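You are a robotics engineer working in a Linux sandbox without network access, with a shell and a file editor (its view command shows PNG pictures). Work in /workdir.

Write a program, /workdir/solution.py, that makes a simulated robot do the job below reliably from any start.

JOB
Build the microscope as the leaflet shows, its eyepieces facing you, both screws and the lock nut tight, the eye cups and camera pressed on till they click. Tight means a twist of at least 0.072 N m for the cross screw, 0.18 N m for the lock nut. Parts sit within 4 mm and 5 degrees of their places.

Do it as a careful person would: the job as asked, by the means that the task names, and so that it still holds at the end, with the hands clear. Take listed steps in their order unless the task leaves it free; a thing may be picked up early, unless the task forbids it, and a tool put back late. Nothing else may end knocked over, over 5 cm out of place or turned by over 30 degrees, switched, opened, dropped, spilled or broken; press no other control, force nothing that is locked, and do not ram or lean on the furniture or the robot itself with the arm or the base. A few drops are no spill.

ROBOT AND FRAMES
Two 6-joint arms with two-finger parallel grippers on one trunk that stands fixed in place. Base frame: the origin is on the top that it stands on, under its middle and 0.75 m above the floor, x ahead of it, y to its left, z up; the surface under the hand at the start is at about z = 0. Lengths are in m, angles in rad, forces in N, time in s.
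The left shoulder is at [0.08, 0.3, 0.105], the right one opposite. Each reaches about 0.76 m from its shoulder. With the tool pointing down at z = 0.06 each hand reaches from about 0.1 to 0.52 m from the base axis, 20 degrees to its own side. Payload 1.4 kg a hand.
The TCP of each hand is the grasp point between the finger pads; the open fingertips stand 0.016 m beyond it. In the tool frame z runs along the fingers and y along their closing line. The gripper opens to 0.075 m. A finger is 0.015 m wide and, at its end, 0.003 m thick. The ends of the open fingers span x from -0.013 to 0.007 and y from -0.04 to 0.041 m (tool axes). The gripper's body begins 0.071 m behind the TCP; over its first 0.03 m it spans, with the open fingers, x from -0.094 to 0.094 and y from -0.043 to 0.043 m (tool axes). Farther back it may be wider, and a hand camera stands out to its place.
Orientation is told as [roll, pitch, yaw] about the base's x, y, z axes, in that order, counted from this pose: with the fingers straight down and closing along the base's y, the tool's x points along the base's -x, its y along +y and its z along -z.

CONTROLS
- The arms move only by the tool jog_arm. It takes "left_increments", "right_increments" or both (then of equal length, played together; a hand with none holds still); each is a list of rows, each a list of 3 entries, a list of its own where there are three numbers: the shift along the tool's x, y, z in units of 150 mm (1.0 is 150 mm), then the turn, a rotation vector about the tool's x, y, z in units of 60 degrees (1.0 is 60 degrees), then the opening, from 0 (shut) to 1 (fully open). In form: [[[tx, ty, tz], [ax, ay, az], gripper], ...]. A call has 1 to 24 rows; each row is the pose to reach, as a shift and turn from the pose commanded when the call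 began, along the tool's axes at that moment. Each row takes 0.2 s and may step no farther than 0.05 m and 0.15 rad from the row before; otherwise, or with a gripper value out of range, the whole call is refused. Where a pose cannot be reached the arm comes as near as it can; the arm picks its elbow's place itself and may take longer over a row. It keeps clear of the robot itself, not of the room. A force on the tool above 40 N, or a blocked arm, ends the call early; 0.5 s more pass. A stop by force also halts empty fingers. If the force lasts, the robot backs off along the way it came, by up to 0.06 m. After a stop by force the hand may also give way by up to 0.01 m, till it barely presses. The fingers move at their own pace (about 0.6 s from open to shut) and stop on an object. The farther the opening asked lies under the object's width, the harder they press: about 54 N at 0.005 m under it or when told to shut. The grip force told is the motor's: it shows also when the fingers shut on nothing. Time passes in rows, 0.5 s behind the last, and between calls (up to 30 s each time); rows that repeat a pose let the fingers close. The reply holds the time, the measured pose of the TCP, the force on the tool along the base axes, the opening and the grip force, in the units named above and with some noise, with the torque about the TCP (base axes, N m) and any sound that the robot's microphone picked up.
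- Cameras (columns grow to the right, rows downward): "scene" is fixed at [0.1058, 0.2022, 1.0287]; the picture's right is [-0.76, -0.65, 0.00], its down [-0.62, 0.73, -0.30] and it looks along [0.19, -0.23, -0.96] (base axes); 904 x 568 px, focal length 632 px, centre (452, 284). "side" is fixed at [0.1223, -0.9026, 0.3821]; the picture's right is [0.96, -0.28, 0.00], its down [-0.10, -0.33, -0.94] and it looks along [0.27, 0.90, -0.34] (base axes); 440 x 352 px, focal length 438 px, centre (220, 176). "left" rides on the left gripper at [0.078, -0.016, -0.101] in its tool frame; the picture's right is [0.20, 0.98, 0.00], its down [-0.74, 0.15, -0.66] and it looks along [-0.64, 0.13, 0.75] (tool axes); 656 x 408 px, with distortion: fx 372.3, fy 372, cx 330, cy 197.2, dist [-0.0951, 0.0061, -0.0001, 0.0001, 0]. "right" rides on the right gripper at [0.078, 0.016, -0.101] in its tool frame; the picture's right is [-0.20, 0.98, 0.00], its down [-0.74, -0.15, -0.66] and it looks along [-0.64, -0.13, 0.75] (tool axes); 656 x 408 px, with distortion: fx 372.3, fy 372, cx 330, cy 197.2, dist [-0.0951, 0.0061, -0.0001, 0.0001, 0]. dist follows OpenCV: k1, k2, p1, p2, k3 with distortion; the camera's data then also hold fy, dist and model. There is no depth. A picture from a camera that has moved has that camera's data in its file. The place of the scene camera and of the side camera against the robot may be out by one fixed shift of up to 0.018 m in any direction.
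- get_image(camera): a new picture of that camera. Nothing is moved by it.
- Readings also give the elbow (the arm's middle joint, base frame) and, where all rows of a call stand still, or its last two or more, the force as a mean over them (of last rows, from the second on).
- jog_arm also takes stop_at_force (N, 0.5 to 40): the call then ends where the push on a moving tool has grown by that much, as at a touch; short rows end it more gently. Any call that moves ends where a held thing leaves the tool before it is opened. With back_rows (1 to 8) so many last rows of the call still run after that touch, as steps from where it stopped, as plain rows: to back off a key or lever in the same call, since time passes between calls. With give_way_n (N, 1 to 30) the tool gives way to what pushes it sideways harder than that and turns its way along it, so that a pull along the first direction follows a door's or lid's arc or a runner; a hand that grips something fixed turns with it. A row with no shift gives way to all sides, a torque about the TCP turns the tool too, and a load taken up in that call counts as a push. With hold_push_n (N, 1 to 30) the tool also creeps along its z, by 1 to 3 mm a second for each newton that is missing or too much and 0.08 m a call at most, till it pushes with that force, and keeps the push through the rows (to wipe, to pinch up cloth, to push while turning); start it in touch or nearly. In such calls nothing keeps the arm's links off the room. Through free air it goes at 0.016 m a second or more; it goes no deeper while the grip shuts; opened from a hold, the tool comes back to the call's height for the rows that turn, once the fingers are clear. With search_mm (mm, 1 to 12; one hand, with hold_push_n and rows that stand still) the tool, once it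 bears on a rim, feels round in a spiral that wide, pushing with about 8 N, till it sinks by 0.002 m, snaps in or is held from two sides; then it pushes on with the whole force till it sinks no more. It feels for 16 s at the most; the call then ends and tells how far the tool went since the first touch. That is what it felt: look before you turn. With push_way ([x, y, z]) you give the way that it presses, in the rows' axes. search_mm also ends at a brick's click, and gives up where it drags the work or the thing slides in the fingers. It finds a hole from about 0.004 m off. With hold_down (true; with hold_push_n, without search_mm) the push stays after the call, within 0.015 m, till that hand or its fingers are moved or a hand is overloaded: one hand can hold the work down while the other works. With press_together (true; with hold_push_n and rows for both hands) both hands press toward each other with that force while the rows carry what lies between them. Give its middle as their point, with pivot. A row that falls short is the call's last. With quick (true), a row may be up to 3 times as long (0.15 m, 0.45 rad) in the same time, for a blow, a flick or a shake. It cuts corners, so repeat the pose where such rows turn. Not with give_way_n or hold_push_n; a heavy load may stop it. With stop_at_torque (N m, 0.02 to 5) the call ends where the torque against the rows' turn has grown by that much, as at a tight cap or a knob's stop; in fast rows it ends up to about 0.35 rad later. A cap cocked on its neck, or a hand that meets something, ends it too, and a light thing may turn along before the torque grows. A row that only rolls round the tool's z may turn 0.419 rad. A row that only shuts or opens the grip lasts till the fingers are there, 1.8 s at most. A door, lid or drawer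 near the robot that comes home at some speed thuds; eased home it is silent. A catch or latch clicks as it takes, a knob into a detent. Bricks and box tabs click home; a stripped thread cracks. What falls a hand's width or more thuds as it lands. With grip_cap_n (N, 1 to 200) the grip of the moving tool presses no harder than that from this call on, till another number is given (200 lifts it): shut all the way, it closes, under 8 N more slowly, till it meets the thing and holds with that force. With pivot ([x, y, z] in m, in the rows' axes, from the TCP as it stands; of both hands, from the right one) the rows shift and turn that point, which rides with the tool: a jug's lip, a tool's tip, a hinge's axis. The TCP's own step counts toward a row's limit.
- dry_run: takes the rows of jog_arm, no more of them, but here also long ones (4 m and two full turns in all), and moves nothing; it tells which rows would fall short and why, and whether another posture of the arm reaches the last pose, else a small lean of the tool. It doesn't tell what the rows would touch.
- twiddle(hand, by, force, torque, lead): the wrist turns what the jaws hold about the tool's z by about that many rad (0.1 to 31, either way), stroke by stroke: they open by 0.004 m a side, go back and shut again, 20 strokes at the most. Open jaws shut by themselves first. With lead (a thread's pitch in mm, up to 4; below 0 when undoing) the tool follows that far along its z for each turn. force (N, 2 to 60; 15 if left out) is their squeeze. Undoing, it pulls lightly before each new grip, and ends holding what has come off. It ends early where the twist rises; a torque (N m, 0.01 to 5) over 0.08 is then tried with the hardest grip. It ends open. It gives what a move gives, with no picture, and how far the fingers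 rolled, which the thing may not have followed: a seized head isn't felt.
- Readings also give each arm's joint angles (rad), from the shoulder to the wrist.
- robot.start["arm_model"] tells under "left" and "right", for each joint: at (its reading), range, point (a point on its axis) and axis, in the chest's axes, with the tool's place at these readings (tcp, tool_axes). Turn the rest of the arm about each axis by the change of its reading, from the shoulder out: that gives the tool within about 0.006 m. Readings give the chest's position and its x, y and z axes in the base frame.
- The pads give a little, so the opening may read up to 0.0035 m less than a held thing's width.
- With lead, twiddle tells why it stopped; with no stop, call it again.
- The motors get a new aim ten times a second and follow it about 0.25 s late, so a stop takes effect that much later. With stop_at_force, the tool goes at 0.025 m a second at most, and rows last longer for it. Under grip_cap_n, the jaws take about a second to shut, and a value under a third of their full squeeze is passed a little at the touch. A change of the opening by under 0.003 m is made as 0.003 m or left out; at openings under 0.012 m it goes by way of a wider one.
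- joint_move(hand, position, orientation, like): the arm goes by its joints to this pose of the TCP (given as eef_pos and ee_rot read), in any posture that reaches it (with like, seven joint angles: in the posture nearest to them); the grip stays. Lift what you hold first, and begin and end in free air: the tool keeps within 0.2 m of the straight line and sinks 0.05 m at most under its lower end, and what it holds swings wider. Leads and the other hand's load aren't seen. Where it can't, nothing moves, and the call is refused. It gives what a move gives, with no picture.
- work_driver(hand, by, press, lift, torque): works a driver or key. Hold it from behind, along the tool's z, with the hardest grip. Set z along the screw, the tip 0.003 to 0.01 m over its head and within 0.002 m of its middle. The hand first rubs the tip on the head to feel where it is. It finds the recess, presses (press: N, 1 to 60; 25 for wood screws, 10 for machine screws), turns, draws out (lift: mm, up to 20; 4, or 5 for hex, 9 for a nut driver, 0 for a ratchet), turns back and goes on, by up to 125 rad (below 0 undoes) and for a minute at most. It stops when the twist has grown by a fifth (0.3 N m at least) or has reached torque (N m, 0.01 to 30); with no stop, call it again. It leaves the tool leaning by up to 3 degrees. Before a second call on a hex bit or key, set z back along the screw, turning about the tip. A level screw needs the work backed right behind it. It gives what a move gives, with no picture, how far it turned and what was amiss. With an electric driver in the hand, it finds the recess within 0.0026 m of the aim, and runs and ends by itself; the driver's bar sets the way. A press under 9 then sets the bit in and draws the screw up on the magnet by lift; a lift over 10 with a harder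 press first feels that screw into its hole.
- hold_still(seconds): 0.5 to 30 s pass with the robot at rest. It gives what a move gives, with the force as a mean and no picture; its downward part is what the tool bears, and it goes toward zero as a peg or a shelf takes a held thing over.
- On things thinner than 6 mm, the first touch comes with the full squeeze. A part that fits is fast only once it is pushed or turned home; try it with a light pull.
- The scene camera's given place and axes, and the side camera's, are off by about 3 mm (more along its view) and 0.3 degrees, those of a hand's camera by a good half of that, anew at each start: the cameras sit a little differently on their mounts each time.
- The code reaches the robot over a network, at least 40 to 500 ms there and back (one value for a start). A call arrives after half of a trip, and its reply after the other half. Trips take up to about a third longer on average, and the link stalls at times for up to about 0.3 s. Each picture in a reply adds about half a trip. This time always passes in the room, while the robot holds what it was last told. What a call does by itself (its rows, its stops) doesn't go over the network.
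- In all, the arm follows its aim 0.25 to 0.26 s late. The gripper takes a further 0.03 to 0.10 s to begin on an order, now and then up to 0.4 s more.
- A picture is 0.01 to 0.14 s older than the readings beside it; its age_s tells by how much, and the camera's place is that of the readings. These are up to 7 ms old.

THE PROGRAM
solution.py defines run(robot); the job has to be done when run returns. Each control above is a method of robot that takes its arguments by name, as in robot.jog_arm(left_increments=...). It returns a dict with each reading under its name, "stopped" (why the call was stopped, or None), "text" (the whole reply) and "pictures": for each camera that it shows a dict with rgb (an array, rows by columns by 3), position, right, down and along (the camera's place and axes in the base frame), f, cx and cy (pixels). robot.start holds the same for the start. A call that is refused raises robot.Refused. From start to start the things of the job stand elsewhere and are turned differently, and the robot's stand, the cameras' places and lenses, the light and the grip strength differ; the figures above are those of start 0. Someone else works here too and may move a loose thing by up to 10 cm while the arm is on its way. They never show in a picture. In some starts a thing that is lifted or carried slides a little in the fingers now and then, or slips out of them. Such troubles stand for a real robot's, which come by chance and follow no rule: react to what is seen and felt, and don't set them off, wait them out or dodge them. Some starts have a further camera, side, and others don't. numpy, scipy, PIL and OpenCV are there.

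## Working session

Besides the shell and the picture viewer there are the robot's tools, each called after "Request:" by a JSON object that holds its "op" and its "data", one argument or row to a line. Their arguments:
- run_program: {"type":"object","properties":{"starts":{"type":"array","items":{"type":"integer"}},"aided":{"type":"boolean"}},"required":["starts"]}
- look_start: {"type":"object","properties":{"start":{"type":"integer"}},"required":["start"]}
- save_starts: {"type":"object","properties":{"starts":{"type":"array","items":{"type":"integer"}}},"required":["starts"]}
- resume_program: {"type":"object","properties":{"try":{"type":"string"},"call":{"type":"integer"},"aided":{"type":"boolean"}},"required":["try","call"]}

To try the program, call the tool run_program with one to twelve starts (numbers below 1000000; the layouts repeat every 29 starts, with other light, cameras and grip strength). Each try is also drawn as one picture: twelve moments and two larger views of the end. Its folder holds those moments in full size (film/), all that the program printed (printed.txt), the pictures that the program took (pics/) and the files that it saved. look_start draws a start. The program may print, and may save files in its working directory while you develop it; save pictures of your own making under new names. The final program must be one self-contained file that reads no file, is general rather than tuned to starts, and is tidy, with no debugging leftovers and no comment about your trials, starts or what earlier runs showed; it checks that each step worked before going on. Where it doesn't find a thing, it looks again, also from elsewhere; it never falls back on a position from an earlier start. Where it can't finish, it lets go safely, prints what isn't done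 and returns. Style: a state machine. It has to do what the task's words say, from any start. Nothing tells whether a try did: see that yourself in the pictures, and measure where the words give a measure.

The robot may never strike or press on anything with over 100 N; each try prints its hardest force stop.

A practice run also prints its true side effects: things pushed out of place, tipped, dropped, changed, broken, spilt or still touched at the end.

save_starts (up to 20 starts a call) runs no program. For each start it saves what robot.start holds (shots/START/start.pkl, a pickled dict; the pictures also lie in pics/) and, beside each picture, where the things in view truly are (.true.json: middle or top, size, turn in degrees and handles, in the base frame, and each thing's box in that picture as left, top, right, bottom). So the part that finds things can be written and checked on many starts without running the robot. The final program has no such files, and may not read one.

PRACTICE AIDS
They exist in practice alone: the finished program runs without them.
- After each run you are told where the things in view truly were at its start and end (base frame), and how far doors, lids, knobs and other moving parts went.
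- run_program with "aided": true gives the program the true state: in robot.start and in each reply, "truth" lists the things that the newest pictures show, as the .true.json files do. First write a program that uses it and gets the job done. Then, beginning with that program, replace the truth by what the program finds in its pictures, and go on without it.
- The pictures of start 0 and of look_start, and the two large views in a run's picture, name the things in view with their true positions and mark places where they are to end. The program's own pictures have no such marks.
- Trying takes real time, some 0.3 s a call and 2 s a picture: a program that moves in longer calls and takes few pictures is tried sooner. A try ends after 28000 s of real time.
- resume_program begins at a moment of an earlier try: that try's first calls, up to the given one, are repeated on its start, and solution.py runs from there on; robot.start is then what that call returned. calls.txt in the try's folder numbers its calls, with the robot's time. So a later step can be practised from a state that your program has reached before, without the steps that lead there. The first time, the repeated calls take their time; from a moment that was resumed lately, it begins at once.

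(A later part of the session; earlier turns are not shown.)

Request:
{"op": "run_program", "data": {
  "starts": [124,125,126,127,128,129,130,131,132,133,134,135]
}}

```text
start 124: the program ran to its end; ended at 3253 s after 1458 calls; force stops 0; side effects: none; picture: runs/090_start124/film.png
truly, at the start (base frame, m): microscope base middle [0.348, -0.067, 0.015], turned -90.0 degrees; stage disc middle [0.148, 0.076, 0.004], turned -178.0 degrees; stage clip middle [0.211, -0.023, 0.009], turned -64.0 degrees; stage clip middle [0.269, 0.065, 0.009], turned -94.0 degrees; upright column middle [0.485, 0.076, 0.089], turned -85.0 degrees; long spacer middle [0.451, 0.273, 0.035], turned 26.0 degrees; ring lamp middle [0.392, 0.11, 0.01], turned 180.0 degrees; short spacer middle [0.482, 0.216, 0.01], turned -178.0 degrees; focus arm middle [0.307, 0.188, 0.025], turned 180.0 degrees; zoom barrel middle [0.439, -0.245, 0.051], turned -95.0 degrees; binocular head middle [0.467, -0.352, 0.031], turned -90.0 degrees; eyepiece middle [0.631, -0.353, 0.022], turned -108.0 degrees; eyepiece middle [0.283, -0.276, 0.022], turned -53.0 degrees; camera tube middle [0.165, -0.354, 0.021], turned -74.0 degrees; cross screw middle [0.146, 0.01, 0.004], turned -8.0 degrees; cross screw middle [0.138, -0.141, 0.004], turned -71.0 degrees
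truly, at the end (base frame, m): microscope base middle [0.349, -0.067, 0.015], turned -90.0 degrees; stage disc middle [0.319, -0.067, 0.022], turned 152.0 degrees; stage clip middle [0.336, -0.033, 0.027], turned -117.0 degrees; stage clip middle [0.337, -0.101, 0.027], turned 117.0 degrees; upright column middle [0.409, -0.067, 0.107], turned -90.0 degrees; long spacer middle [0.409, -0.067, 0.061], turned -90.0 degrees; ring lamp middle [0.416, 0.052, 0.022], turned -149.0 degrees; short spacer middle [0.482, 0.216, 0.01], turned -178.0 degrees; focus arm middle [0.307, 0.188, 0.025], turned 180.0 degrees; zoom barrel middle [0.439, -0.245, 0.051], turned -95.0 degrees; binocular head middle [0.467, -0.352, 0.031], turned -90.0 degrees; eyepiece middle [0.631, -0.353, 0.022], turned -108.0 degrees; eyepiece middle [0.283, -0.276, 0.022], turned -53.0 degrees; camera tube middle [0.165, -0.354, 0.021], turned -74.0 degrees; lock nut middle [0.393, 0.241, 0.009], turned 170.0 degrees; eye cup middle [0.14, -0.042, 0.008], turned -90.0 degrees
Stopped because no ring lamp is found.
Not done: the ring lamp, the short spacer, the focus arm, the lock nut, the zoom barrel, the binocular head, the left eyepiece, the right eyepiece, the left eye cup, the right eye cup, the camera tube, the camera.

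start 125: the program ran to its end; ended at 1689 s after 753 calls; force stops 0; side effects: none; picture: runs/090_start125/film.png
truly, at the start (base frame, m): microscope base middle [0.314, -0.09, 0.015], turned -92.0 degrees; stage disc middle [0.121, -0.059, 0.004], turned 124.0 degrees; stage clip middle [0.011, -0.2, 0.009], turned -94.0 degrees; stage clip middle [0.354, -0.218, 0.009], turned 117.0 degrees; upright column middle [0.544, 0.269, 0.089], turned 177.0 degrees; long spacer middle [0.475, 0.174, 0.035], turned 71.0 degrees; ring lamp middle [0.349, 0.152, 0.01], turned -166.0 degrees; short spacer middle [0.359, 0.277, 0.01], turned 104.0 degrees; focus arm middle [0.209, 0.214, 0.025], turned -163.0 degrees; zoom barrel middle [0.418, -0.255, 0.051], turned -95.0 degrees; binocular head middle [0.545, -0.384, 0.031], turned 171.0 degrees; eyepiece middle [0.157, -0.368, 0.022], turned 18.0 degrees; eyepiece middle [0.384, -0.322, 0.022], turned -122.0 degrees; camera tube middle [0.154, -0.155, 0.021], turned -28.0 degrees; cross screw middle [0.209, -0.349, 0.004], turned -177.0 degrees; cross screw middle [0.042, -0.104, 0.004], turned -72.0 degrees
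truly, at the end (base frame, m): 
Stopped because the screw is not in its place.
Not done: the right screw, the long spacer, the ring lamp, the short spacer, the focus arm, the lock nut, the zoom barrel, the binocular head, the left eyepiece, the right eyepiece, the left eye cup, the right eye cup, the camera tube, the camera.

start 126: the program ran to its end; ended at 2319 s after 1523 calls; force stops 0; side effects: none; picture: runs/090_start126/film.png
truly, at the start (base frame, m): microscope base middle [0.379, -0.302, 0.015], turned -102.0 degrees; stage disc middle [0.274, -0.125, 0.004], turned -115.0 degrees; stage clip middle [0.258, -0.022, 0.009], turned -4.0 degrees; stage clip middle [0.312, -0.009, 0.009], turned 49.0 degrees; upright column middle [0.492, -0.101, 0.089], turned 89.0 degrees; long spacer middle [0.461, 0.135, 0.035], turned -85.0 degrees; ring lamp middle [0.399, -0.079, 0.01], turned -177.0 degrees; short spacer middle [0.621, -0.029, 0.01], turned -143.0 degrees; focus arm middle [0.146, -0.076, 0.025], turned -171.0 degrees; zoom barrel middle [0.465, -0.477, 0.051], turned 140.0 degrees; binocular head middle [0.551, -0.605, 0.031], turned -117.0 degrees; eyepiece middle [0.23, -0.322, 0.022], turned 8.0 degrees; eyepiece middle [0.388, -0.498, 0.022], turned 157.0 degrees; camera tube middle [0.137, -0.372, 0.021], turned -89.0 degrees; cross screw middle [0.187, -0.369, 0.004], turned -124.0 degrees; cross screw middle [0.335, -0.563, 0.004], turned -13.0 degrees
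truly, at the end (base frame, m): microscope base middle [0.379, -0.302, 0.015], turned -102.0 degrees; stage disc middle [0.349, -0.296, 0.022], turned -142.0 degrees; stage clip middle [0.374, -0.267, 0.027], turned -130.0 degrees; stage clip middle [0.36, -0.333, 0.027], turned 107.0 degrees; upright column middle [0.438, -0.315, 0.107], turned 78.0 degrees; long spacer middle [0.438, -0.314, 0.061], turned -102.0 degrees; ring lamp middle [0.38, -0.302, 0.106], turned -102.0 degrees; short spacer middle [0.438, -0.315, 0.126], turned -102.0 degrees; focus arm middle [0.386, -0.304, 0.161], turned -102.0 degrees; zoom barrel middle [0.35, -0.296, 0.159], turned 172.0 degrees; binocular head middle [0.34, -0.294, 0.231], turned -102.0 degrees; eyepiece middle [0.3, -0.317, 0.253], turned -1.0 degrees; eyepiece middle [0.312, -0.257, 0.253], turned -144.0 degrees; camera tube middle [0.364, -0.299, 0.258], turned -40.0 degrees; lock nut middle [0.438, -0.314, 0.194], turned -105.0 degrees; eye cup middle [0.284, -0.314, 0.268], turned -177.0 degrees
The microscope is built.

start 127: the program ran to its end; ended at 2470 s after 1658 calls; force stops 0; side effects: none; picture: runs/090_start127/film.png
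truly, at the start (base frame, m): microscope base middle [0.366, -0.37, 0.015], turned -91.0 degrees; stage disc middle [0.192, -0.194, 0.004], turned 3.0 degrees; stage clip middle [0.415, -0.616, 0.009], turned -93.0 degrees; stage clip middle [0.274, -0.487, 0.009], turned -107.0 degrees; upright column middle [0.588, -0.064, 0.089], turned 53.0 degrees; long spacer middle [0.391, -0.068, 0.035], turned 8.0 degrees; ring lamp middle [0.438, -0.186, 0.01], turned -173.0 degrees; short spacer middle [0.493, -0.031, 0.01], turned -118.0 degrees; focus arm middle [0.29, -0.101, 0.025], turned -175.0 degrees; zoom barrel middle [0.392, -0.536, 0.051], turned 16.0 degrees; binocular head middle [0.55, -0.69, 0.031], turned -36.0 degrees; eyepiece middle [0.156, -0.639, 0.022], turned 72.0 degrees; eyepiece middle [0.372, -0.611, 0.022], turned -16.0 degrees; camera tube middle [0.298, -0.672, 0.021], turned 78.0 degrees; cross screw middle [0.295, -0.566, 0.004], turned 152.0 degrees; cross screw middle [0.496, -0.541, 0.004], turned -27.0 degrees
truly, at the end (base frame, m): microscope base middle [0.367, -0.37, 0.015], turned -91.0 degrees; stage disc middle [0.336, -0.369, 0.022], turned -44.0 degrees; stage clip middle [0.354, -0.404, 0.027], turned 117.0 degrees; stage clip middle [0.355, -0.337, 0.027], turned -118.0 degrees; upright column middle [0.427, -0.371, 0.107], turned -91.0 degrees; long spacer middle [0.427, -0.371, 0.061], turned -91.0 degrees; ring lamp middle [0.367, -0.371, 0.106], turned -90.0 degrees; short spacer middle [0.427, -0.371, 0.126], turned -91.0 degrees; focus arm middle [0.374, -0.371, 0.161], turned -91.0 degrees; zoom barrel middle [0.338, -0.37, 0.159], turned 31.0 degrees; binocular head middle [0.327, -0.37, 0.231], turned -89.0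 degrees; eyepiece middle [0.292, -0.34, 0.253], turned 124.0 degrees; eyepiece middle [0.293, -0.402, 0.253], turned -3.0 degrees; camera tube middle [0.352, -0.37, 0.258], turned 123.0 degrees; cross screw middle [0.426, -0.403, 0.02], turned 169.0 degrees; cross screw middle [0.427, -0.339, 0.02], turned 73.0 degrees
The microscope is built.

start 128: the program ran to its end; ended at 2431 s after 1368 calls; force stops 0; side effects: none; picture: runs/090_start128/film.png
truly, at the start (base frame, m): microscope base middle [0.345, -0.391, 0.015], turned -99.0 degrees; stage disc middle [0.106, -0.448, 0.004], turned -25.0 degrees; stage clip middle [0.38, -0.553, 0.009], turned -147.0 degrees; stage clip middle [0.128, -0.177, 0.009], turned 116.0 degrees; upright column middle [0.551, -0.082, 0.089], turned 99.0 degrees; long spacer middle [0.574, 0.018, 0.035], turned -173.0 degrees; ring lamp middle [0.401, -0.177, 0.01], turned -173.0 degrees; short spacer middle [0.222, -0.057, 0.01], turned 115.0 degrees; focus arm middle [0.298, -0.099, 0.025], turned 178.0 degrees; zoom barrel middle [0.477, -0.53, 0.051], turned -90.0 degrees; binocular head middle [0.463, -0.642, 0.031], turned -91.0 degrees; eyepiece middle [0.162, -0.523, 0.022], turned 102.0 degrees; eyepiece middle [0.128, -0.645, 0.022], turned 101.0 degrees; camera tube middle [0.199, -0.684, 0.021], turned -73.0 degrees; cross screw middle [0.325, -0.527, 0.004], turned -146.0 degrees; lock nut middle [0.492, -0.171, 0.009], turned 169.0 degrees
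truly, at the end (base frame, m): microscope base middle [0.345, -0.391, 0.015], turned -99.0 degrees; stage disc middle [0.315, -0.386, 0.022], turned 40.0 degrees; stage clip middle [0.338, -0.356, 0.027], turned -126.0 degrees; stage clip middle [0.327, -0.422, 0.027], turned 109.0 degrees; upright column middle [0.404, -0.4, 0.107], turned -98.0 degrees; long spacer middle [0.404, -0.4, 0.061], turned 81.0 degrees; ring lamp middle [0.345, -0.391, 0.106], turned -98.0 degrees; short spacer middle [0.404, -0.4, 0.126], turned 81.0 degrees; focus arm middle [0.352, -0.392, 0.161], turned -99.0 degrees; zoom barrel middle [0.316, -0.387, 0.159], turned -85.0 degrees; binocular head middle [0.305, -0.385, 0.231], turned -97.0 degrees; eyepiece middle [0.275, -0.35, 0.253], turned -171.0 degrees; eyepiece middle [0.267, -0.412, 0.253], turned -137.0 degrees; camera tube middle [0.33, -0.388, 0.258], turned -20.0 degrees; cross screw middle [0.399, -0.431, 0.02], turned -154.0 degrees; cross screw middle [0.409, -0.368, 0.02], turned 77.0 degrees
The microscope is built.

start 129: the program ran to its end; ended at 3112 s after 1626 calls; force stops 0; side effects: none; picture: runs/090_start129/film.png
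truly, at the start (base frame, m): microscope base middle [0.358, -0.201, 0.015], turned -93.0 degrees; stage disc middle [0.14, -0.161, 0.004], turned 52.0 degrees; stage clip middle [0.263, 0.142, 0.009], turned 92.0 degrees; stage clip middle [0.218, -0.386, 0.009], turned -160.0 degrees; upright column middle [0.48, -0.001, 0.089], turned -98.0 degrees; long spacer middle [0.325, 0.14, 0.035], turned -141.0 degrees; ring lamp middle [0.385, 0.008, 0.01], turned -176.0 degrees; short spacer middle [0.463, 0.157, 0.01], turned 118.0 degrees; focus arm middle [0.244, -0.042, 0.025], turned 110.0 degrees; zoom barrel middle [0.573, -0.48, 0.051], turned 155.0 degrees; binocular head middle [0.464, -0.44, 0.031], turned -95.0 degrees; eyepiece middle [0.331, -0.342, 0.022], turned 54.0 degrees; eyepiece middle [0.288, -0.456, 0.022], turned -165.0 degrees; camera tube middle [0.218, -0.194, 0.021], turned -62.0 degrees; cross screw middle [0.386, -0.329, 0.004], turned -11.0 degrees; cross screw middle [0.495, -0.168, 0.004], turned 84.0 degrees
truly, at the end (base frame, m): microscope base middle [0.358, -0.201, 0.015], turned -93.0 degrees; stage disc middle [0.329, -0.2, 0.022], turned 34.0 degrees; stage clip middle [0.348, -0.167, 0.027], turned -120.0 degrees; upright column middle [0.419, -0.204, 0.107], turned -93.0 degrees; long spacer middle [0.419, -0.204, 0.061], turned 87.0 degrees; ring lamp middle [0.359, -0.201, 0.106], turned -93.0 degrees; short spacer middle [0.419, -0.204, 0.126], turned 87.0 degrees; focus arm middle [0.366, -0.201, 0.161], turned -93.0 degrees; zoom barrel middle [0.329, -0.199, 0.159], turned 77.0 degrees; binocular head middle [0.319, -0.199, 0.231], turned -92.0 degrees; eyepiece middle [0.283, -0.228, 0.253], turned 83.0 degrees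; eyepiece middle [0.285, -0.167, 0.253], turned -92.0 degrees; camera tube middle [0.344, -0.2, 0.258], turned -5.0 degrees; cross screw middle [0.42, -0.172, 0.02], turned 80.0 degrees; lock nut middle [0.418, -0.204, 0.194], turned -143.0 degrees; eye cup middle [0.267, -0.228, 0.268], turned 48.0 degrees
The microscope is built.

start 130: the program ran to its end; ended at 2976 s after 1536 calls; force stops 0; side effects: none; picture: runs/090_start130/film.png
truly, at the start (base frame, m): microscope base middle [0.316, -0.081, 0.015], turned -89.0 degrees; stage disc middle [0.082, 0.15, 0.004], turned -56.0 degrees; stage clip middle [0.122, -0.151, 0.009], turned 87.0 degrees; upright column middle [0.431, 0.103, 0.089], turned 73.0 degrees; long spacer middle [0.416, 0.205, 0.035], turned 126.0 degrees; ring lamp middle [0.316, 0.102, 0.01], turned 180.0 degrees; short spacer middle [0.345, 0.257, 0.01], turned 152.0 degrees; focus arm middle [0.206, 0.202, 0.025], turned 14.0 degrees; zoom barrel middle [0.427, -0.225, 0.051], turned -107.0 degrees; binocular head middle [0.505, -0.373, 0.031], turned 28.0 degrees; eyepiece middle [0.182, -0.085, 0.022], turned 2.0 degrees; eyepiece middle [0.388, -0.345, 0.022], turned -117.0 degrees; camera tube middle [0.247, -0.315, 0.021], turned 122.0 degrees; cross screw middle [0.242, 0.03, 0.004], turned 166.0 degrees; cross screw middle [0.171, 0.033, 0.004], turned -92.0 degrees; lock nut middle [0.093, -0.002, 0.009], turned -103.0 degrees
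truly, at the end (base frame, m): microscope base middle [0.318, -0.08, 0.015], turned -89.0 degrees; stage disc middle [0.287, -0.081, 0.022], turned -145.0 degrees; stage clip middle [0.305, -0.047, 0.027], turned -117.0 degrees; upright column middle [0.378, -0.08, 0.107], turned 91.0 degrees; long spacer middle [0.378, -0.08, 0.061], turned 91.0 degrees; ring lamp middle [0.319, -0.081, 0.106], turned -89.0 degrees; short spacer middle [0.378, -0.08, 0.126], turned -89.0 degrees; focus arm middle [0.326, -0.08, 0.161], turned -89.0 degrees; zoom barrel middle [0.289, -0.081, 0.159], turned -76.0 degrees; binocular head middle [0.278, -0.081, 0.231], turned -89.0 degrees; eyepiece middle [0.244, -0.113, 0.253], turned 145.0 degrees; eyepiece middle [0.243, -0.051, 0.253], turned -63.0 degrees; camera tube middle [0.303, -0.08, 0.258], turned 95.0 degrees; lock nut middle [0.378, -0.08, 0.194], turned 126.0 degrees; eye cup middle [0.227, -0.051, 0.268], turned 117.0 degrees; eye cup middle [0.229, -0.113, 0.268], turned -17.0 degrees
Stopped because the hand does not come to the camera.
Not done: the camera.

start 131: the program ran to its end; ended at 2404 s after 1527 calls; force stops 0; side effects: none; picture: runs/090_start131/film.png
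truly, at the start (base frame, m): microscope base middle [0.362, -0.39, 0.015], turned -90.0 degrees; stage disc middle [0.169, -0.223, 0.004], turned -6.0 degrees; stage clip middle [0.241, -0.266, 0.009], turned 95.0 degrees; stage clip middle [0.422, -0.289, 0.009], turned 179.0 degrees; upright column middle [0.496, -0.248, 0.089], turned -89.0 degrees; long spacer middle [0.537, -0.118, 0.035], turned -80.0 degrees; ring lamp middle [0.392, -0.19, 0.01], turned 180.0 degrees; short spacer middle [0.302, -0.107, 0.01], turned -156.0 degrees; focus arm middle [0.615, -0.002, 0.025], turned 114.0 degrees; zoom barrel middle [0.289, -0.545, 0.051], turned -176.0 degrees; binocular head middle [0.441, -0.653, 0.031], turned -108.0 degrees; eyepiece middle [0.435, -0.556, 0.022], turned 41.0 degrees; eyepiece middle [0.225, -0.399, 0.022], turned -27.0 degrees; camera tube middle [0.373, -0.549, 0.021], turned 35.0 degrees; cross screw middle [0.163, -0.633, 0.004], turned -32.0 degrees; cross screw middle [0.125, -0.538, 0.004], turned -175.0 degrees
truly, at the end (base frame, m): microscope base middle [0.362, -0.39, 0.015], turned -90.0 degrees; stage disc middle [0.332, -0.39, 0.022], turned -22.0 degrees; stage clip middle [0.35, -0.356, 0.027], turned -117.0 degrees; stage clip middle [0.35, -0.423, 0.027], turned 117.0 degrees; upright column middle [0.422, -0.39, 0.107], turned 90.0 degrees; long spacer middle [0.422, -0.39, 0.061], turned -90.0 degrees; ring lamp middle [0.363, -0.39, 0.106], turned -90.0 degrees; short spacer middle [0.422, -0.39, 0.126], turned 90.0 degrees; focus arm middle [0.37, -0.39, 0.161], turned -90.0 degrees; zoom barrel middle [0.333, -0.39, 0.159], turned -162.0 degrees; binocular head middle [0.322, -0.39, 0.231], turned -89.0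 degrees; eyepiece middle [0.288, -0.422, 0.253], turned -166.0 degrees; eyepiece middle [0.287, -0.36, 0.253], turned 114.0 degrees; camera tube middle [0.347, -0.39, 0.258], turned 5.0 degrees; lock nut middle [0.422, -0.39, 0.194], turned 56.0 degrees; eye cup middle [0.271, -0.36, 0.268], turned -46.0 degrees
The microscope is built.

start 132: the program ran to its end; ended at 2530 s after 1464 calls; force stops 2, the hardest at 58 N; side effects: none; picture: runs/090_start132/film.png
truly, at the start (base frame, m): microscope base middle [0.341, -0.09, 0.015], turned -97.0 degrees; stage disc middle [0.2, 0.103, 0.004], turned 178.0 degrees; stage clip middle [0.271, 0.041, 0.009], turned 20.0 degrees; stage clip middle [0.504, -0.025, 0.009], turned 105.0 degrees; upright column middle [0.164, -0.005, 0.089], turned 101.0 degrees; long spacer middle [0.532, 0.234, 0.035], turned -99.0 degrees; ring lamp middle [0.413, 0.108, 0.01], turned -167.0 degrees; short spacer middle [0.544, 0.327, 0.01], turned 94.0 degrees; focus arm middle [0.295, 0.23, 0.025], turned -177.0 degrees; zoom barrel middle [0.477, -0.23, 0.051], turned -90.0 degrees; binocular head middle [0.469, -0.331, 0.031], turned -93.0 degrees; eyepiece middle [0.199, -0.382, 0.022], turned -24.0 degrees; eyepiece middle [0.497, -0.15, 0.022], turned -106.0 degrees; camera tube middle [0.379, -0.374, 0.021], turned -136.0 degrees; cross screw middle [0.118, -0.133, 0.004], turned -41.0 degrees; cross screw middle [0.299, -0.347, 0.004], turned 65.0 degrees
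truly, at the end (base frame, m): microscope base middle [0.341, -0.09, 0.015], turned -97.0 degrees; stage disc middle [0.311, -0.087, 0.022], turned 45.0 degrees; stage clip middle [0.333, -0.055, 0.027], turned -125.0 degrees; upright column middle [0.401, -0.098, 0.107], turned 83.0 degrees; long spacer middle [0.401, -0.098, 0.061], turned -97.0 degrees; ring lamp middle [0.342, -0.09, 0.106], turned -97.0 degrees; short spacer middle [0.401, -0.098, 0.126], turned 82.0 degrees; focus arm middle [0.349, -0.091, 0.161], turned -98.0 degrees; zoom barrel middle [0.312, -0.086, 0.159], turned -67.0 degrees; binocular head middle [0.302, -0.085, 0.231], turned -96.0 degrees; eyepiece middle [0.264, -0.112, 0.253], turned -65.0 degrees; eyepiece middle [0.271, -0.051, 0.253], turned -60.0 degrees; camera tube middle [0.327, -0.088, 0.258], turned -80.0 degrees; lock nut middle [0.401, -0.098, 0.194], turned 23.0 degrees; eye cup middle [0.255, -0.049, 0.268], turned -140.0 degrees; eye cup middle [0.249, -0.111, 0.268], turned -108.0 degrees
The microscope is built.

start 133: the program ran to its end; ended at 2849 s after 1669 calls; force stops 0; side effects: none; picture: runs/090_start133/film.png
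truly, at the start (base frame, m): microscope base middle [0.362, -0.49, 0.015], turned -90.0 degrees; stage disc middle [0.196, -0.291, 0.004], turned 1.0 degrees; stage clip middle [0.2, -0.362, 0.009], turned -134.0 degrees; stage clip middle [0.222, -0.464, 0.009], turned -84.0 degrees; upright column middle [0.475, -0.218, 0.089], turned 0.0 degrees; long spacer middle [0.649, -0.213, 0.035], turned -177.0 degrees; ring lamp middle [0.394, -0.325, 0.01], turned -108.0 degrees; short spacer middle [0.517, -0.131, 0.01], turned -118.0 degrees; focus arm middle [0.359, -0.138, 0.025], turned -99.0 degrees; zoom barrel middle [0.478, -0.63, 0.051], turned -84.0 degrees; binocular head middle [0.466, -0.745, 0.031], turned -90.0 degrees; eyepiece middle [0.387, -0.645, 0.022], turned -65.0 degrees; eyepiece middle [0.086, -0.589, 0.022], turned -127.0 degrees; camera tube middle [0.157, -0.62, 0.021], turned -101.0 degrees; cross screw middle [0.296, -0.599, 0.004], turned 142.0 degrees; cross screw middle [0.497, -0.56, 0.004], turned -43.0 degrees
truly, at the end (base frame, m): microscope base middle [0.362, -0.49, 0.015], turned -90.0 degrees; stage disc middle [0.332, -0.489, 0.022], turned -14.0 degrees; stage clip middle [0.35, -0.523, 0.027], turned 117.0 degrees; stage clip middle [0.35, -0.456, 0.027], turned -118.0 degrees; upright column middle [0.423, -0.49, 0.107], turned -90.0 degrees; long spacer middle [0.423, -0.49, 0.061], turned 89.0 degrees; ring lamp middle [0.363, -0.49, 0.106], turned -90.0 degrees; short spacer middle [0.423, -0.49, 0.126], turned 90.0 degrees; focus arm middle [0.37, -0.49, 0.161], turned -90.0 degrees; zoom barrel middle [0.333, -0.49, 0.159], turned -71.0 degrees; binocular head middle [0.323, -0.489, 0.231], turned -93.0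 degrees; eyepiece middle [0.287, -0.519, 0.253], turned 118.0 degrees; eyepiece middle [0.29, -0.457, 0.253], turned -87.0 degrees; camera tube middle [0.157, -0.62, 0.021], turned -101.0 degrees; lock nut middle [0.423, -0.49, 0.194], turned 94.0 degrees; eye cup middle [0.274, -0.456, 0.268], turned -88.0 degrees
Stopped because the eye cup has moved.
Not done: the right eye cup, the camera tube, the camera.

start 134: the program ran to its end; ended at 2366 s after 1506 calls; force stops 0; side effects: none; picture: runs/090_start134/film.png
truly, at the start (base frame, m): microscope base middle [0.404, -0.386, 0.015], turned 0.0 degrees; stage disc middle [0.084, -0.133, 0.004], turned -143.0 degrees; stage clip middle [0.164, -0.38, 0.009], turned -149.0 degrees; stage clip middle [0.144, -0.311, 0.009], turned 146.0 degrees; upright column middle [0.476, -0.051, 0.089], turned 85.0 degrees; long spacer middle [0.568, -0.106, 0.035], turned 41.0 degrees; ring lamp middle [0.383, -0.164, 0.01], turned -178.0 degrees; short spacer middle [0.208, -0.298, 0.01], turned 53.0 degrees; focus arm middle [0.261, -0.094, 0.025], turned 174.0 degrees; zoom barrel middle [0.483, -0.567, 0.051], turned -104.0 degrees; binocular head middle [0.587, -0.69, 0.031], turned 59.0 degrees; eyepiece middle [0.34, -0.542, 0.022], turned 28.0 degrees; eyepiece middle [0.278, -0.565, 0.022], turned -134.0 degrees; camera tube middle [0.475, -0.64, 0.021], turned 98.0 degrees; cross screw middle [0.428, -0.631, 0.004], turned 32.0 degrees; cross screw middle [0.149, -0.47, 0.004], turned 14.0 degrees
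truly, at the end (base frame, m): microscope base middle [0.38, -0.384, 0.015], turned -85.0 degrees; stage disc middle [0.35, -0.387, 0.022], turned -47.0 degrees; stage clip middle [0.364, -0.351, 0.027], turned -112.0 degrees; stage clip middle [0.37, -0.418, 0.027], turned 123.0 degrees; upright column middle [0.44, -0.378, 0.107], turned -85.0 degrees; long spacer middle [0.44, -0.378, 0.061], turned 95.0 degrees; ring lamp middle [0.38, -0.384, 0.106], turned -85.0 degrees; short spacer middle [0.44, -0.378, 0.126], turned 95.0 degrees; focus arm middle [0.387, -0.383, 0.161], turned -85.0 degrees; zoom barrel middle [0.35, -0.386, 0.159], turned -84.0 degrees; binocular head middle [0.34, -0.387, 0.231], turned -83.0 degrees; eyepiece middle [0.309, -0.423, 0.253], turned 24.0 degrees; eyepiece middle [0.302, -0.361, 0.253], turned -103.0 degrees; camera tube middle [0.365, -0.384, 0.258], turned 90.0 degrees; cross screw middle [0.442, -0.41, 0.02], turned -172.0 degrees; cross screw middle [0.437, -0.346, 0.02], turned -28.0 degrees
The microscope is built.

start 135: the program ran to its end; ended at 2761 s after 1563 calls; force stops 0; side effects: none; picture: runs/090_start135/film.png
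truly, at the start (base frame, m): microscope base middle [0.379, -0.497, 0.015], turned -88.0 degrees; stage disc middle [0.2, -0.353, 0.004], turned -74.0 degrees; stage clip middle [0.237, -0.453, 0.009], turned -88.0 degrees; stage clip middle [0.279, -0.644, 0.009], turned -20.0 degrees; upright column middle [0.491, -0.337, 0.089], turned -89.0 degrees; long spacer middle [0.595, -0.181, 0.035], turned -44.0 degrees; ring lamp middle [0.4, -0.246, 0.01], turned -175.0 degrees; short spacer middle [0.439, -0.122, 0.01], turned -116.0 degrees; focus arm middle [0.227, -0.128, 0.025], turned 87.0 degrees; zoom barrel middle [0.226, -0.758, 0.051], turned 79.0 degrees; binocular head middle [0.47, -0.733, 0.031], turned -97.0 degrees; eyepiece middle [0.317, -0.713, 0.022], turned 139.0 degrees; eyepiece middle [0.488, -0.619, 0.022], turned -92.0 degrees; camera tube middle [0.562, -0.756, 0.021], turned 148.0 degrees; cross screw middle [0.35, -0.792, 0.004], turned 50.0 degrees; cross screw middle [0.361, -0.372, 0.004], turned 153.0 degrees
truly, at the end (base frame, m): microscope base middle [0.38, -0.497, 0.015], turned -88.0 degrees; stage disc middle [0.35, -0.498, 0.022], turned -57.0 degrees; stage clip middle [0.369, -0.531, 0.027], turned 119.0 degrees; stage clip middle [0.366, -0.464, 0.027], turned -116.0 degrees; upright column middle [0.44, -0.496, 0.107], turned 92.0 degrees; long spacer middle [0.44, -0.496, 0.061], turned -88.0 degrees; ring lamp middle [0.38, -0.498, 0.106], turned -88.0 degrees; short spacer middle [0.44, -0.496, 0.126], turned 92.0 degrees; focus arm middle [0.387, -0.497, 0.161], turned -88.0 degrees; zoom barrel middle [0.351, -0.499, 0.159], turned 126.0 degrees; binocular head middle [0.34, -0.499, 0.231], turned -88.0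 degrees; eyepiece middle [0.306, -0.531, 0.253], turned 143.0 degrees; eyepiece middle [0.305, -0.469, 0.253], turned -139.0 degrees; camera tube middle [0.365, -0.498, 0.258], turned 119.0 degrees; cross screw middle [0.439, -0.463, 0.02], turned 32.0 degrees; lock nut middle [0.44, -0.496, 0.194], turned -177.0 degrees
The microscope is built.
```

```bash
cd /workdir; for s in 124 125 130 133; do echo == $s; ls runs/090_start$s/pics | wc -l; tail -3 runs/090_start$s/calls.txt; done; cat pv.py
```

```text
== 124
768
1456 3248.9 s jog_arm
1457 3248.9 s get_image
1458 3253.1 s jog_arm
== 125
380
751 1678.5 s jog_arm
752 1683.5 s jog_arm
753 1688.2 s jog_arm
== 130
622
1534 2966.9 s jog_arm
1535 2971.7 s jog_arm
1536 2976.2 s jog_arm
== 133
692
1667 2842.4 s jog_arm
1668 2847.4 s jog_arm
1669 2848.5 s jog_arm
# pv.py RUN n1 n2 ... | a:b[:step] : tiles the program's own pictures (index in pics/), prints names
import sys,glob,os,cv2,numpy as np,json
r=sys.argv[1]; d=glob.glob(f'/workdir/runs/{int(r.split("_")[0]):03d}_start{r.split("_")[1]}')[0]
fs=sorted(glob.glob(d+'/pics/*.png'),key=lambda f:int(os.path.basename(f).split('_')[0]))
args=sys.argv[2:]; cols=4; sc=0.5
if '-c' in args: k=args.index('-c'); cols=int(args[k+1]); del args[k:k+2]; sc=2/cols
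idx=[]
for a in args:
    if ':' in a: idx+=list(range(len(fs)))[slice(*[int(x) if x else None for x in a.split(':')])]
    else: idx.append(int(a)%len(fs))
ims=[]
for i in idx:
    im=cv2.resize(cv2.imread(fs[i]),(int(656*sc),int(408*sc)),interpolation=cv2.INTER_AREA)
    cv2.putText(im,'%d %s'%(i,os.path.basename(fs[i])[:-4]),(3,14),0,0.5,(0,255,255),1); ims.append(im)
while len(ims)%cols: ims.append(ims[0]*0)
cv2.imwrite('/workdir/v/a.png',np.vstack([np.hstack(ims[k:k+cols]) for k in range(0,len(ims),cols)])); print(len(fs),'pictures')
```

View /workdir/runs/090_start124/film.png

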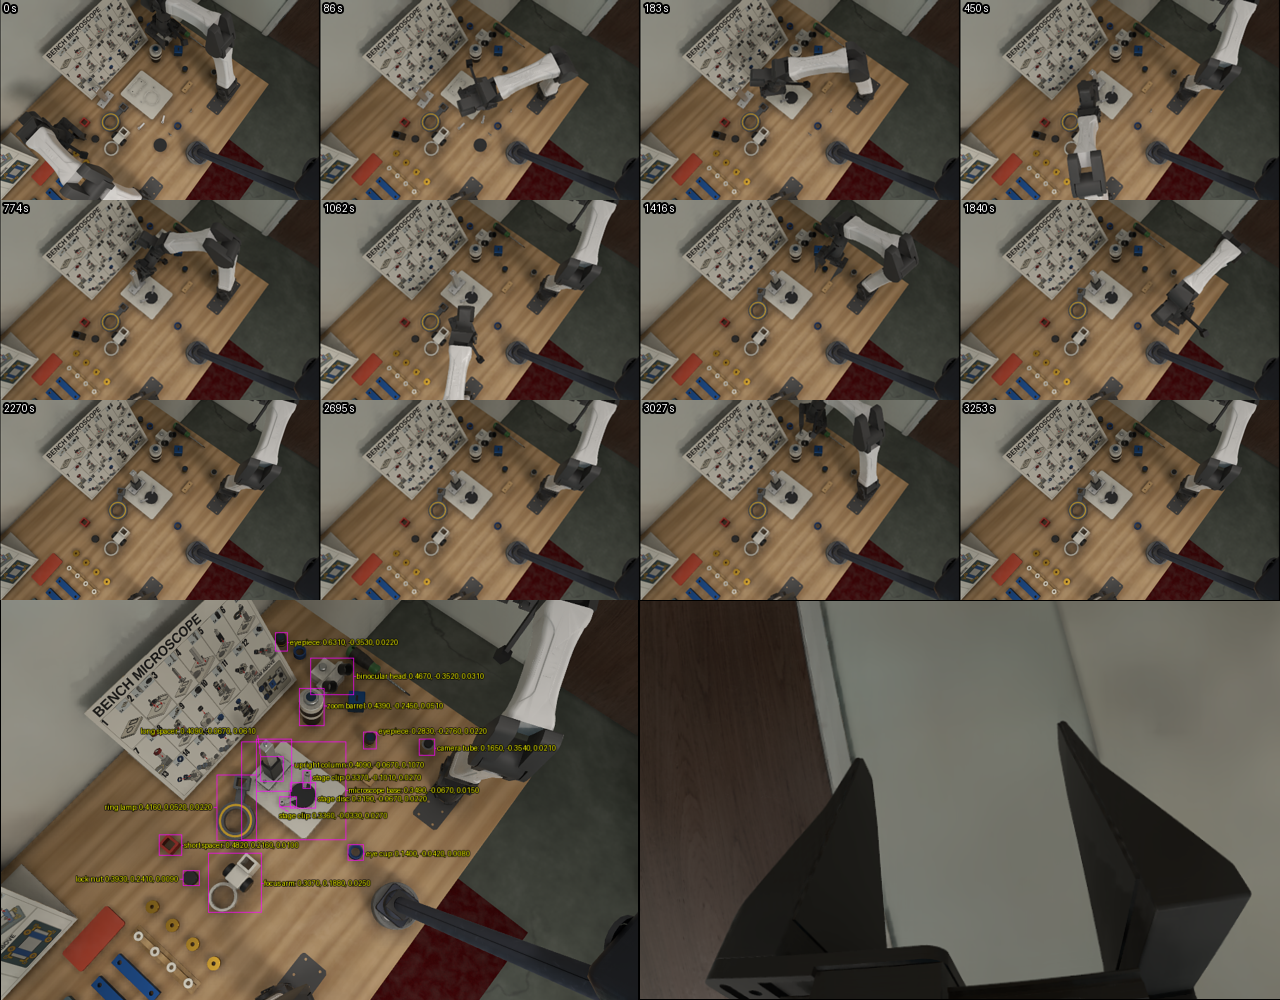

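```bash
cd /workdir && python3 pv.py 90_130 -60::2 -c 6 && cp v/a.png v/a130.png && python3 pv.py 90_133 -90::3 -c 6 && cp v/a.png v/a133.png && python3 pv.py 90_125 -180::6 -c 6 && cp v/a.png v/a125.png; grep -n "does not come to\|has moved\|not in its place" src/*.py
```

```text
311 pictures
346 pictures
190 pictures
src/j_arm.py:24:        super().__init__("the %s is not in its place" % thing.kind.name)
src/k_hands.py:235:                raise Trouble("the %s has moved" % thing.kind.name)
src/k_hands.py:248:                raise Trouble("the hand does not come to the %s" % thing.kind.name)
```

View /workdir/v/a130.png

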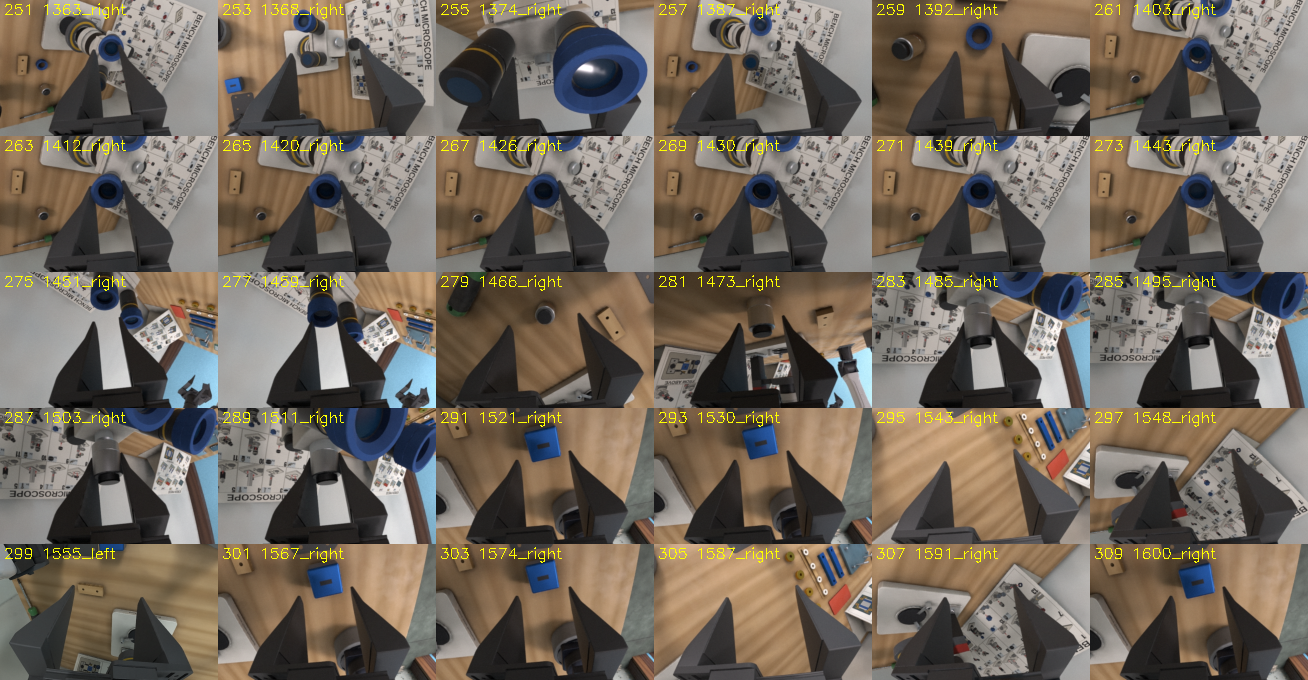

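View /workdir/v/a133.png

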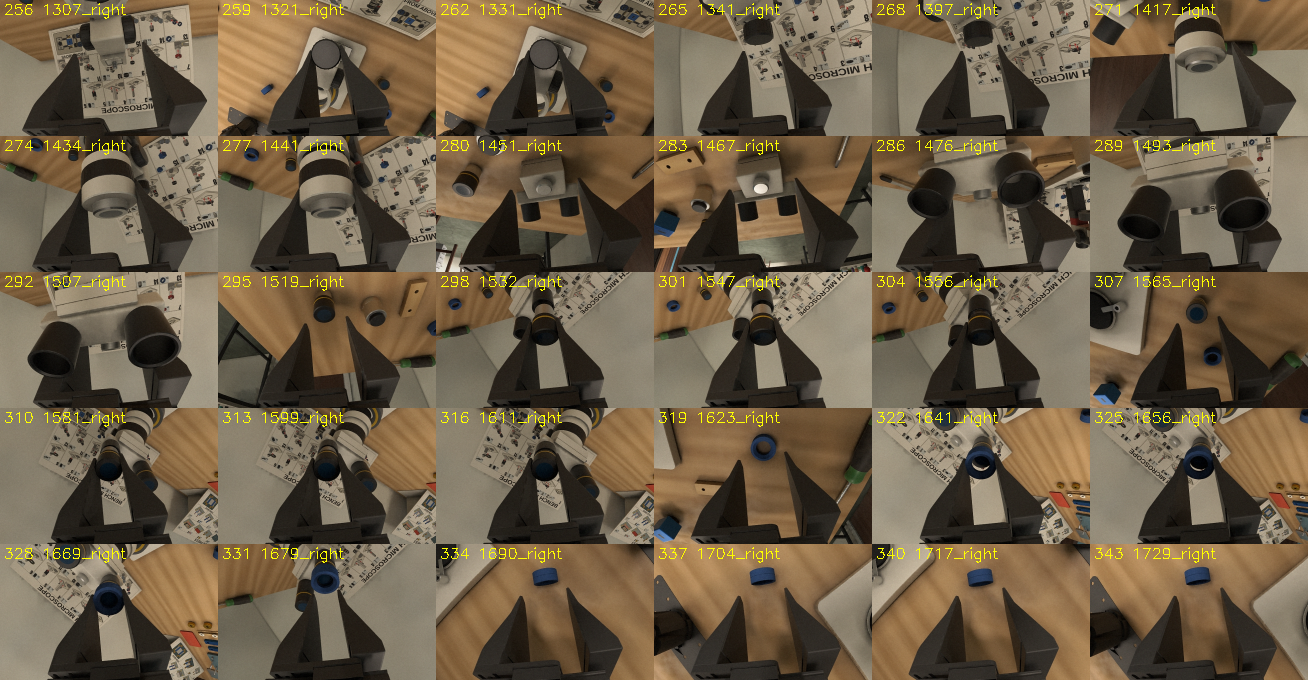

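View /workdir/v/a125.png

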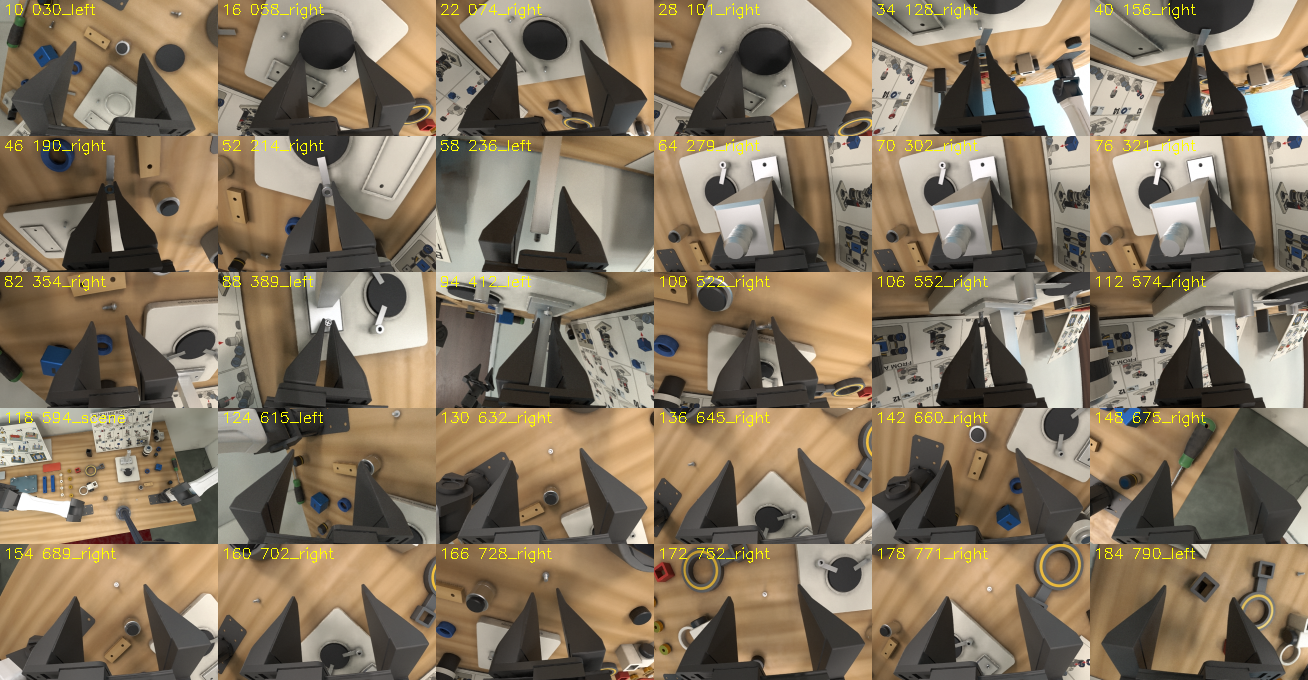

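```bash
cd /workdir && sed -n 130,300p src/k_hands.py; python3 pv.py 90_125 110 112:118 128 130 165:168 -4: -c 4 && cp v/a.png v/a125.png; python3 pv.py 90_133 332:338 -c 3 && cp v/a.png v/a133.png; grep -v "^$" runs/090_start130/calls.txt | sed -n '1455,1480p' | tr '\n' ';'
```

```text
                places = [(norm(p[:2] - near) + cost, p[:2]) for group, cost in ((strangers, 0), (self.lookouts(), 0.3)) for p in group
                          if min(norm(p[:2] - other) for other in seen) > 0.07 and -0.02 < p[0] < 0.7 and self.world.may_hold(p)]
                if not places:
                    break
                seen.append(min(places, key=lambda place: place[0])[1])
                strangers += self.search_at(seen[-1], distance, slant, True)

    def forget(self, thing):
        """Takes a thing to be somewhere near where it was. A hand that had it opens."""
        arm = next((arm for arm in self.arms.values() if arm.held is thing), None)
        thing.attach(None)
        thing.fallen = True
        self.world.doubt_in(thing)
        if thing.kind.lowest(thing.T) > 0.01:
            self.world.dropped.add(thing.kind)
        if arm:
            arm.tool.load = 0.0
            arm.grip(min(arm.holding + 7 * MM, FULL))

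    def examine(self, thing, step, skipped=0):
        """Looks at a fitted part till it has been seen well, first from where the hand is unless that is skipped. Tells how well.

        The height of a shallow part shows only from the side."""
        middle, carrier, best = apply(thing.T, thing.shape.centre), thing.parent, 0.0
        hand = max(HANDS, key=lambda hand: norm(self.arms[hand].tool.q - PARK[hand]))
        for other in (thing, carrier):
            other.loosen(other.spin() / 4)
        wishes = (None, lambda ray: abs(ray[2] + (0.7 if step.spins else 0.3)), lambda ray: abs(ray[2] + 0.8) + abs(ray[1] - 0.4),
                  lambda ray: abs(ray[2] + 0.5) + abs(ray[1] + 0.6))
        for k, wish in list(enumerate(wishes))[skipped:]:
            view = self.inspect(middle, wish) if wish else self.look(hand)
            if k and carrier.spins and not view.shows(thing) and not view.shows(carrier):
                self.world.seek(view, carrier, [carrier.local @ rz(angle * DEG) for angle in range(0, 360, 10)], carrier.spin())
            if k and not view.shows(thing):
                poses = [step.seat @ shift(0, 0, z) @ rz(angle * DEG) for z in np.arange(0, step.depth + 5 * MM, 8 * MM)
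                         for angle in (range(0, 360 // thing.kind.folds, 12) if step.spins else (0,))]
                self.world.seek(view, thing, poses, thing.nudged())
            best = max(best, view.quality.get(thing, 0.0), view.support(thing))
            note("result", view.quality.get(thing), view.amount.get(thing), step.offset(thing), np.sqrt(np.diag(thing.doubt(thing.parent))))
            if (view.shows(thing) or view.support(thing) > SEEN) and (k or step.depth > 5 * MM):
                break
        if best < (0.55 if self.world.thudded else 0.42):
            raise Lost(thing)
        return best

    def finds_in_seat(self, thing, step, carrier):
        """Whether a part that was lost over its seat has dropped into it."""
        step.place(thing, carrier)
        with contextlib.suppress(Lost):
            if self.examine(thing, step, 1) > 0.6:
                return True
        self.forget(thing)
        return False

    def finds_on_table(self, thing, step, carrier):
        """Whether a part that was believed to be in its seat turns up on the table. If not, it is still taken to be seated."""
        self.forget(thing)
        self.find([thing], thing.T[:2, 3])
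        if not thing.known:
            step.place(thing, carrier)
        return thing.parent is None

    def vouches(self, view, thing):
        """Whether a near view shows a thing where it is believed to be. A screw or a fallen part is easily mistaken, so it is checked anew."""
        if (thing.kind is SCREW or len(thing.rests) > 1) and thing.loose and thing in view.quality:
            search = Search(self.world, view)
            if thing.fallen and thing.kind.lowest(thing.T) > 0.01:
                search.explain(thing)
                search.search_base(thing)
            elif search.maps is not None:
                (search.review if thing.kind is SCREW else search.review_rest)(thing)
        return thing.known and view.shows(thing)

    def finds_in_place(self, thing):
        """Looks from near by whether a loose thing lies where it is believed to."""
        hand = "right" if thing.T[1, 3] < 0.08 else "left"
        return self.vouches(self.inspect(apply(thing.T, thing.shape.centre), lambda ray: 2 * ray[2], hand), thing)

    def pick(self, thing, stance):
        arm = self.seize(thing, stance)
        arm.tool.load = thing.kind.mass
        if thing.kind.lowest(thing.T) < 0.01:
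            self.world.table.vacate(thing)
        arm.glide([pose(thing.rise) @ arm.tool.T], 5 * MM)

    def draw_in(self, thing, stance):
        """Draws a ring toward the arm with the shut fingertips."""
        arm, pull = self.reach_for(thing, stance), stance.grip.pull
        T = shift(0, 0, -1.5 * MM) @ arm.tool.T
        arm.glide([T, pose(pull) @ T], 3 * MM)
        thing.put(pose(0.7 * pull) @ thing.T, 6 * MM, 0.1)
        self.withdraw(arm, stance)
        self.forget(thing)
        self.find([thing], thing.T[:2, 3])

    def reach_for(self, thing, stance):
        """Brings the fingers to a thing. One that the coming hand sees badly is first checked from above."""
        arm, grip, middle = self.use(stance.hand), stance.grip.T, apply(stance.T, thing.shape.centre)
        thing.relabel(min((thing.T @ turn for turn in thing.kind.turns), key=lambda T: norm(T - stance.T)))

        def goal(back):
            return pose(stance.way * back) @ thing.T @ grip

        def check_place():
            if np.linalg.norm(apply(thing.T, thing.kind.skin) - apply(stance.T, thing.kind.skin), axis=1).max() > 8 * MM:
                raise Trouble("the %s has moved" % thing.kind.name)

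        def seen(checked):
            view = self.look(arm.hand, thing if checked else None)
            found = view.quality.get(thing, 1.0) > 0.2 if checked else self.vouches(view, thing)
            check_place()
            return found

        def reach(back, tolerance):
            arm.settle(goal(back), tolerance)
            if norm((goal(back) - arm.tool.T)[:3, 3]) > tolerance + 3 * MM:
                self.world.refused.append((arm.hand, arm.joints_for(goal(0))))
                arm.glide([goal(stance.standoff)])
                raise Trouble("the hand does not come to the %s" % thing.kind.name)

        screened = self.world.screened(middle, (goal(stance.standoff) @ MOUNT[arm.hand])[:3, 3])
        grazing = unit((goal(0) @ MOUNT[arm.hand])[:3, 3] - middle)[2] < 0.45
        for checked in (True,) if grazing or screened else (False, True):
            if checked and not self.vouches(self.inspect(middle, lambda ray: 2 * ray[2], arm.hand), thing):
                raise Lost(thing)
            check_place()
            arm.travel(arm.joints_for(goal(stance.standoff)), stance.opening)
            if seen(checked) or screened:
                break
            if checked or not thing.known:
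                raise Lost(thing)
        reach(stance.standoff, 2 * MM)
        arm.glide([goal(14 * MM)])
        seen(True)
        reach(14 * MM, 1 * MM)
        arm.glide([goal(0)], 5 * MM)
        reach(0, 0.7 * MM)
        return arm

    def seize(self, thing, stance):
        arm = self.reach_for(thing, stance)
        width = arm.grip(stance.grip.squash and stance.grip.width - stance.grip.squash, 200)
        note("grip", thing.kind.name, width, twist(inv(thing.T @ stance.grip.T) @ arm.tool.T))
        if abs(width - stance.grip.width + 1.3 * MM) > min(3.5 * MM, 0.16 * stance.grip.width):
            arm.grip(stance.opening)
            self.withdraw(arm, stance)
            raise Lost(thing)
        self.clasp(arm, thing, stance.grip)
        return arm

    def clasp(self, arm, thing, grip):
        """Takes in that the closing fingers have centred the thing and squared it to themselves."""
        thing.attach(arm.tool)
        thing.local, grip = thing.local @ grip.T @ inv(grip.held.T), grip.held
        A = adjoint(inv(thing.local))
        thing.loosen(A @ spread(np.array([0.3, 3, 0.3]) * MM, np.array([2, 0.5, 2])) @ A.T)
        axes = np.eye(6)[[1, 3, 5]]
        arm.tool.measure(thing, axes @ twist(thing.local @ grip.T), np.diag([0.3 * MM, 0.5 * DEG, 0.5 * DEG]) ** 2, axes)
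        arm.grasp, arm.holding, arm.balks = grip, arm.tool.width, 0

    def release(self, arm, stance, parent):
        thing = arm.held
        thing.attach(parent)
        arm.tool.load = 0.0
        arm.grip(stance.opening)
        return thing

    def withdraw(self, arm, stance):
        T = arm.tool.T
        arm.glide([pose(stance.way * 8 * MM) @ T], 4 * MM)
        arm.glide([pose(stance.way * stance.standoff) @ T])
190 pictures
346 pictures
1455 2717.0 s jog_arm;1456 2717.9 s jog_arm;1457 2719.5 s jog_arm;1458 2730.0 s get_image;1459 2731.4 s jog_arm;1460 2736.4 s jog_arm;1461 2741.2 s jog_arm;1462 2745.9 s jog_arm;1463 2746.9 s jog_arm;1464 2751.8 s jog_arm;1465 2754.9 s jog_arm;1466 2755.2 s get_image;1467 2760.4 s jog_arm;1468 2763.6 s jog_arm;1469 2768.5 s jog_arm;1470 2772.7 s jog_arm;1471 2773.0 s get_image;1472 2777.3 s jog_arm;1473 2777.6 s get_image;1474 2782.9 s jog_arm;1475 2784.4 s jog_arm;1476 2784.6 s get_image;1477 2789.9 s jog_arm;1478 2791.9 s jog_arm;1479 2792.1 s get_image;1480 2797.1 s jog_arm;
```

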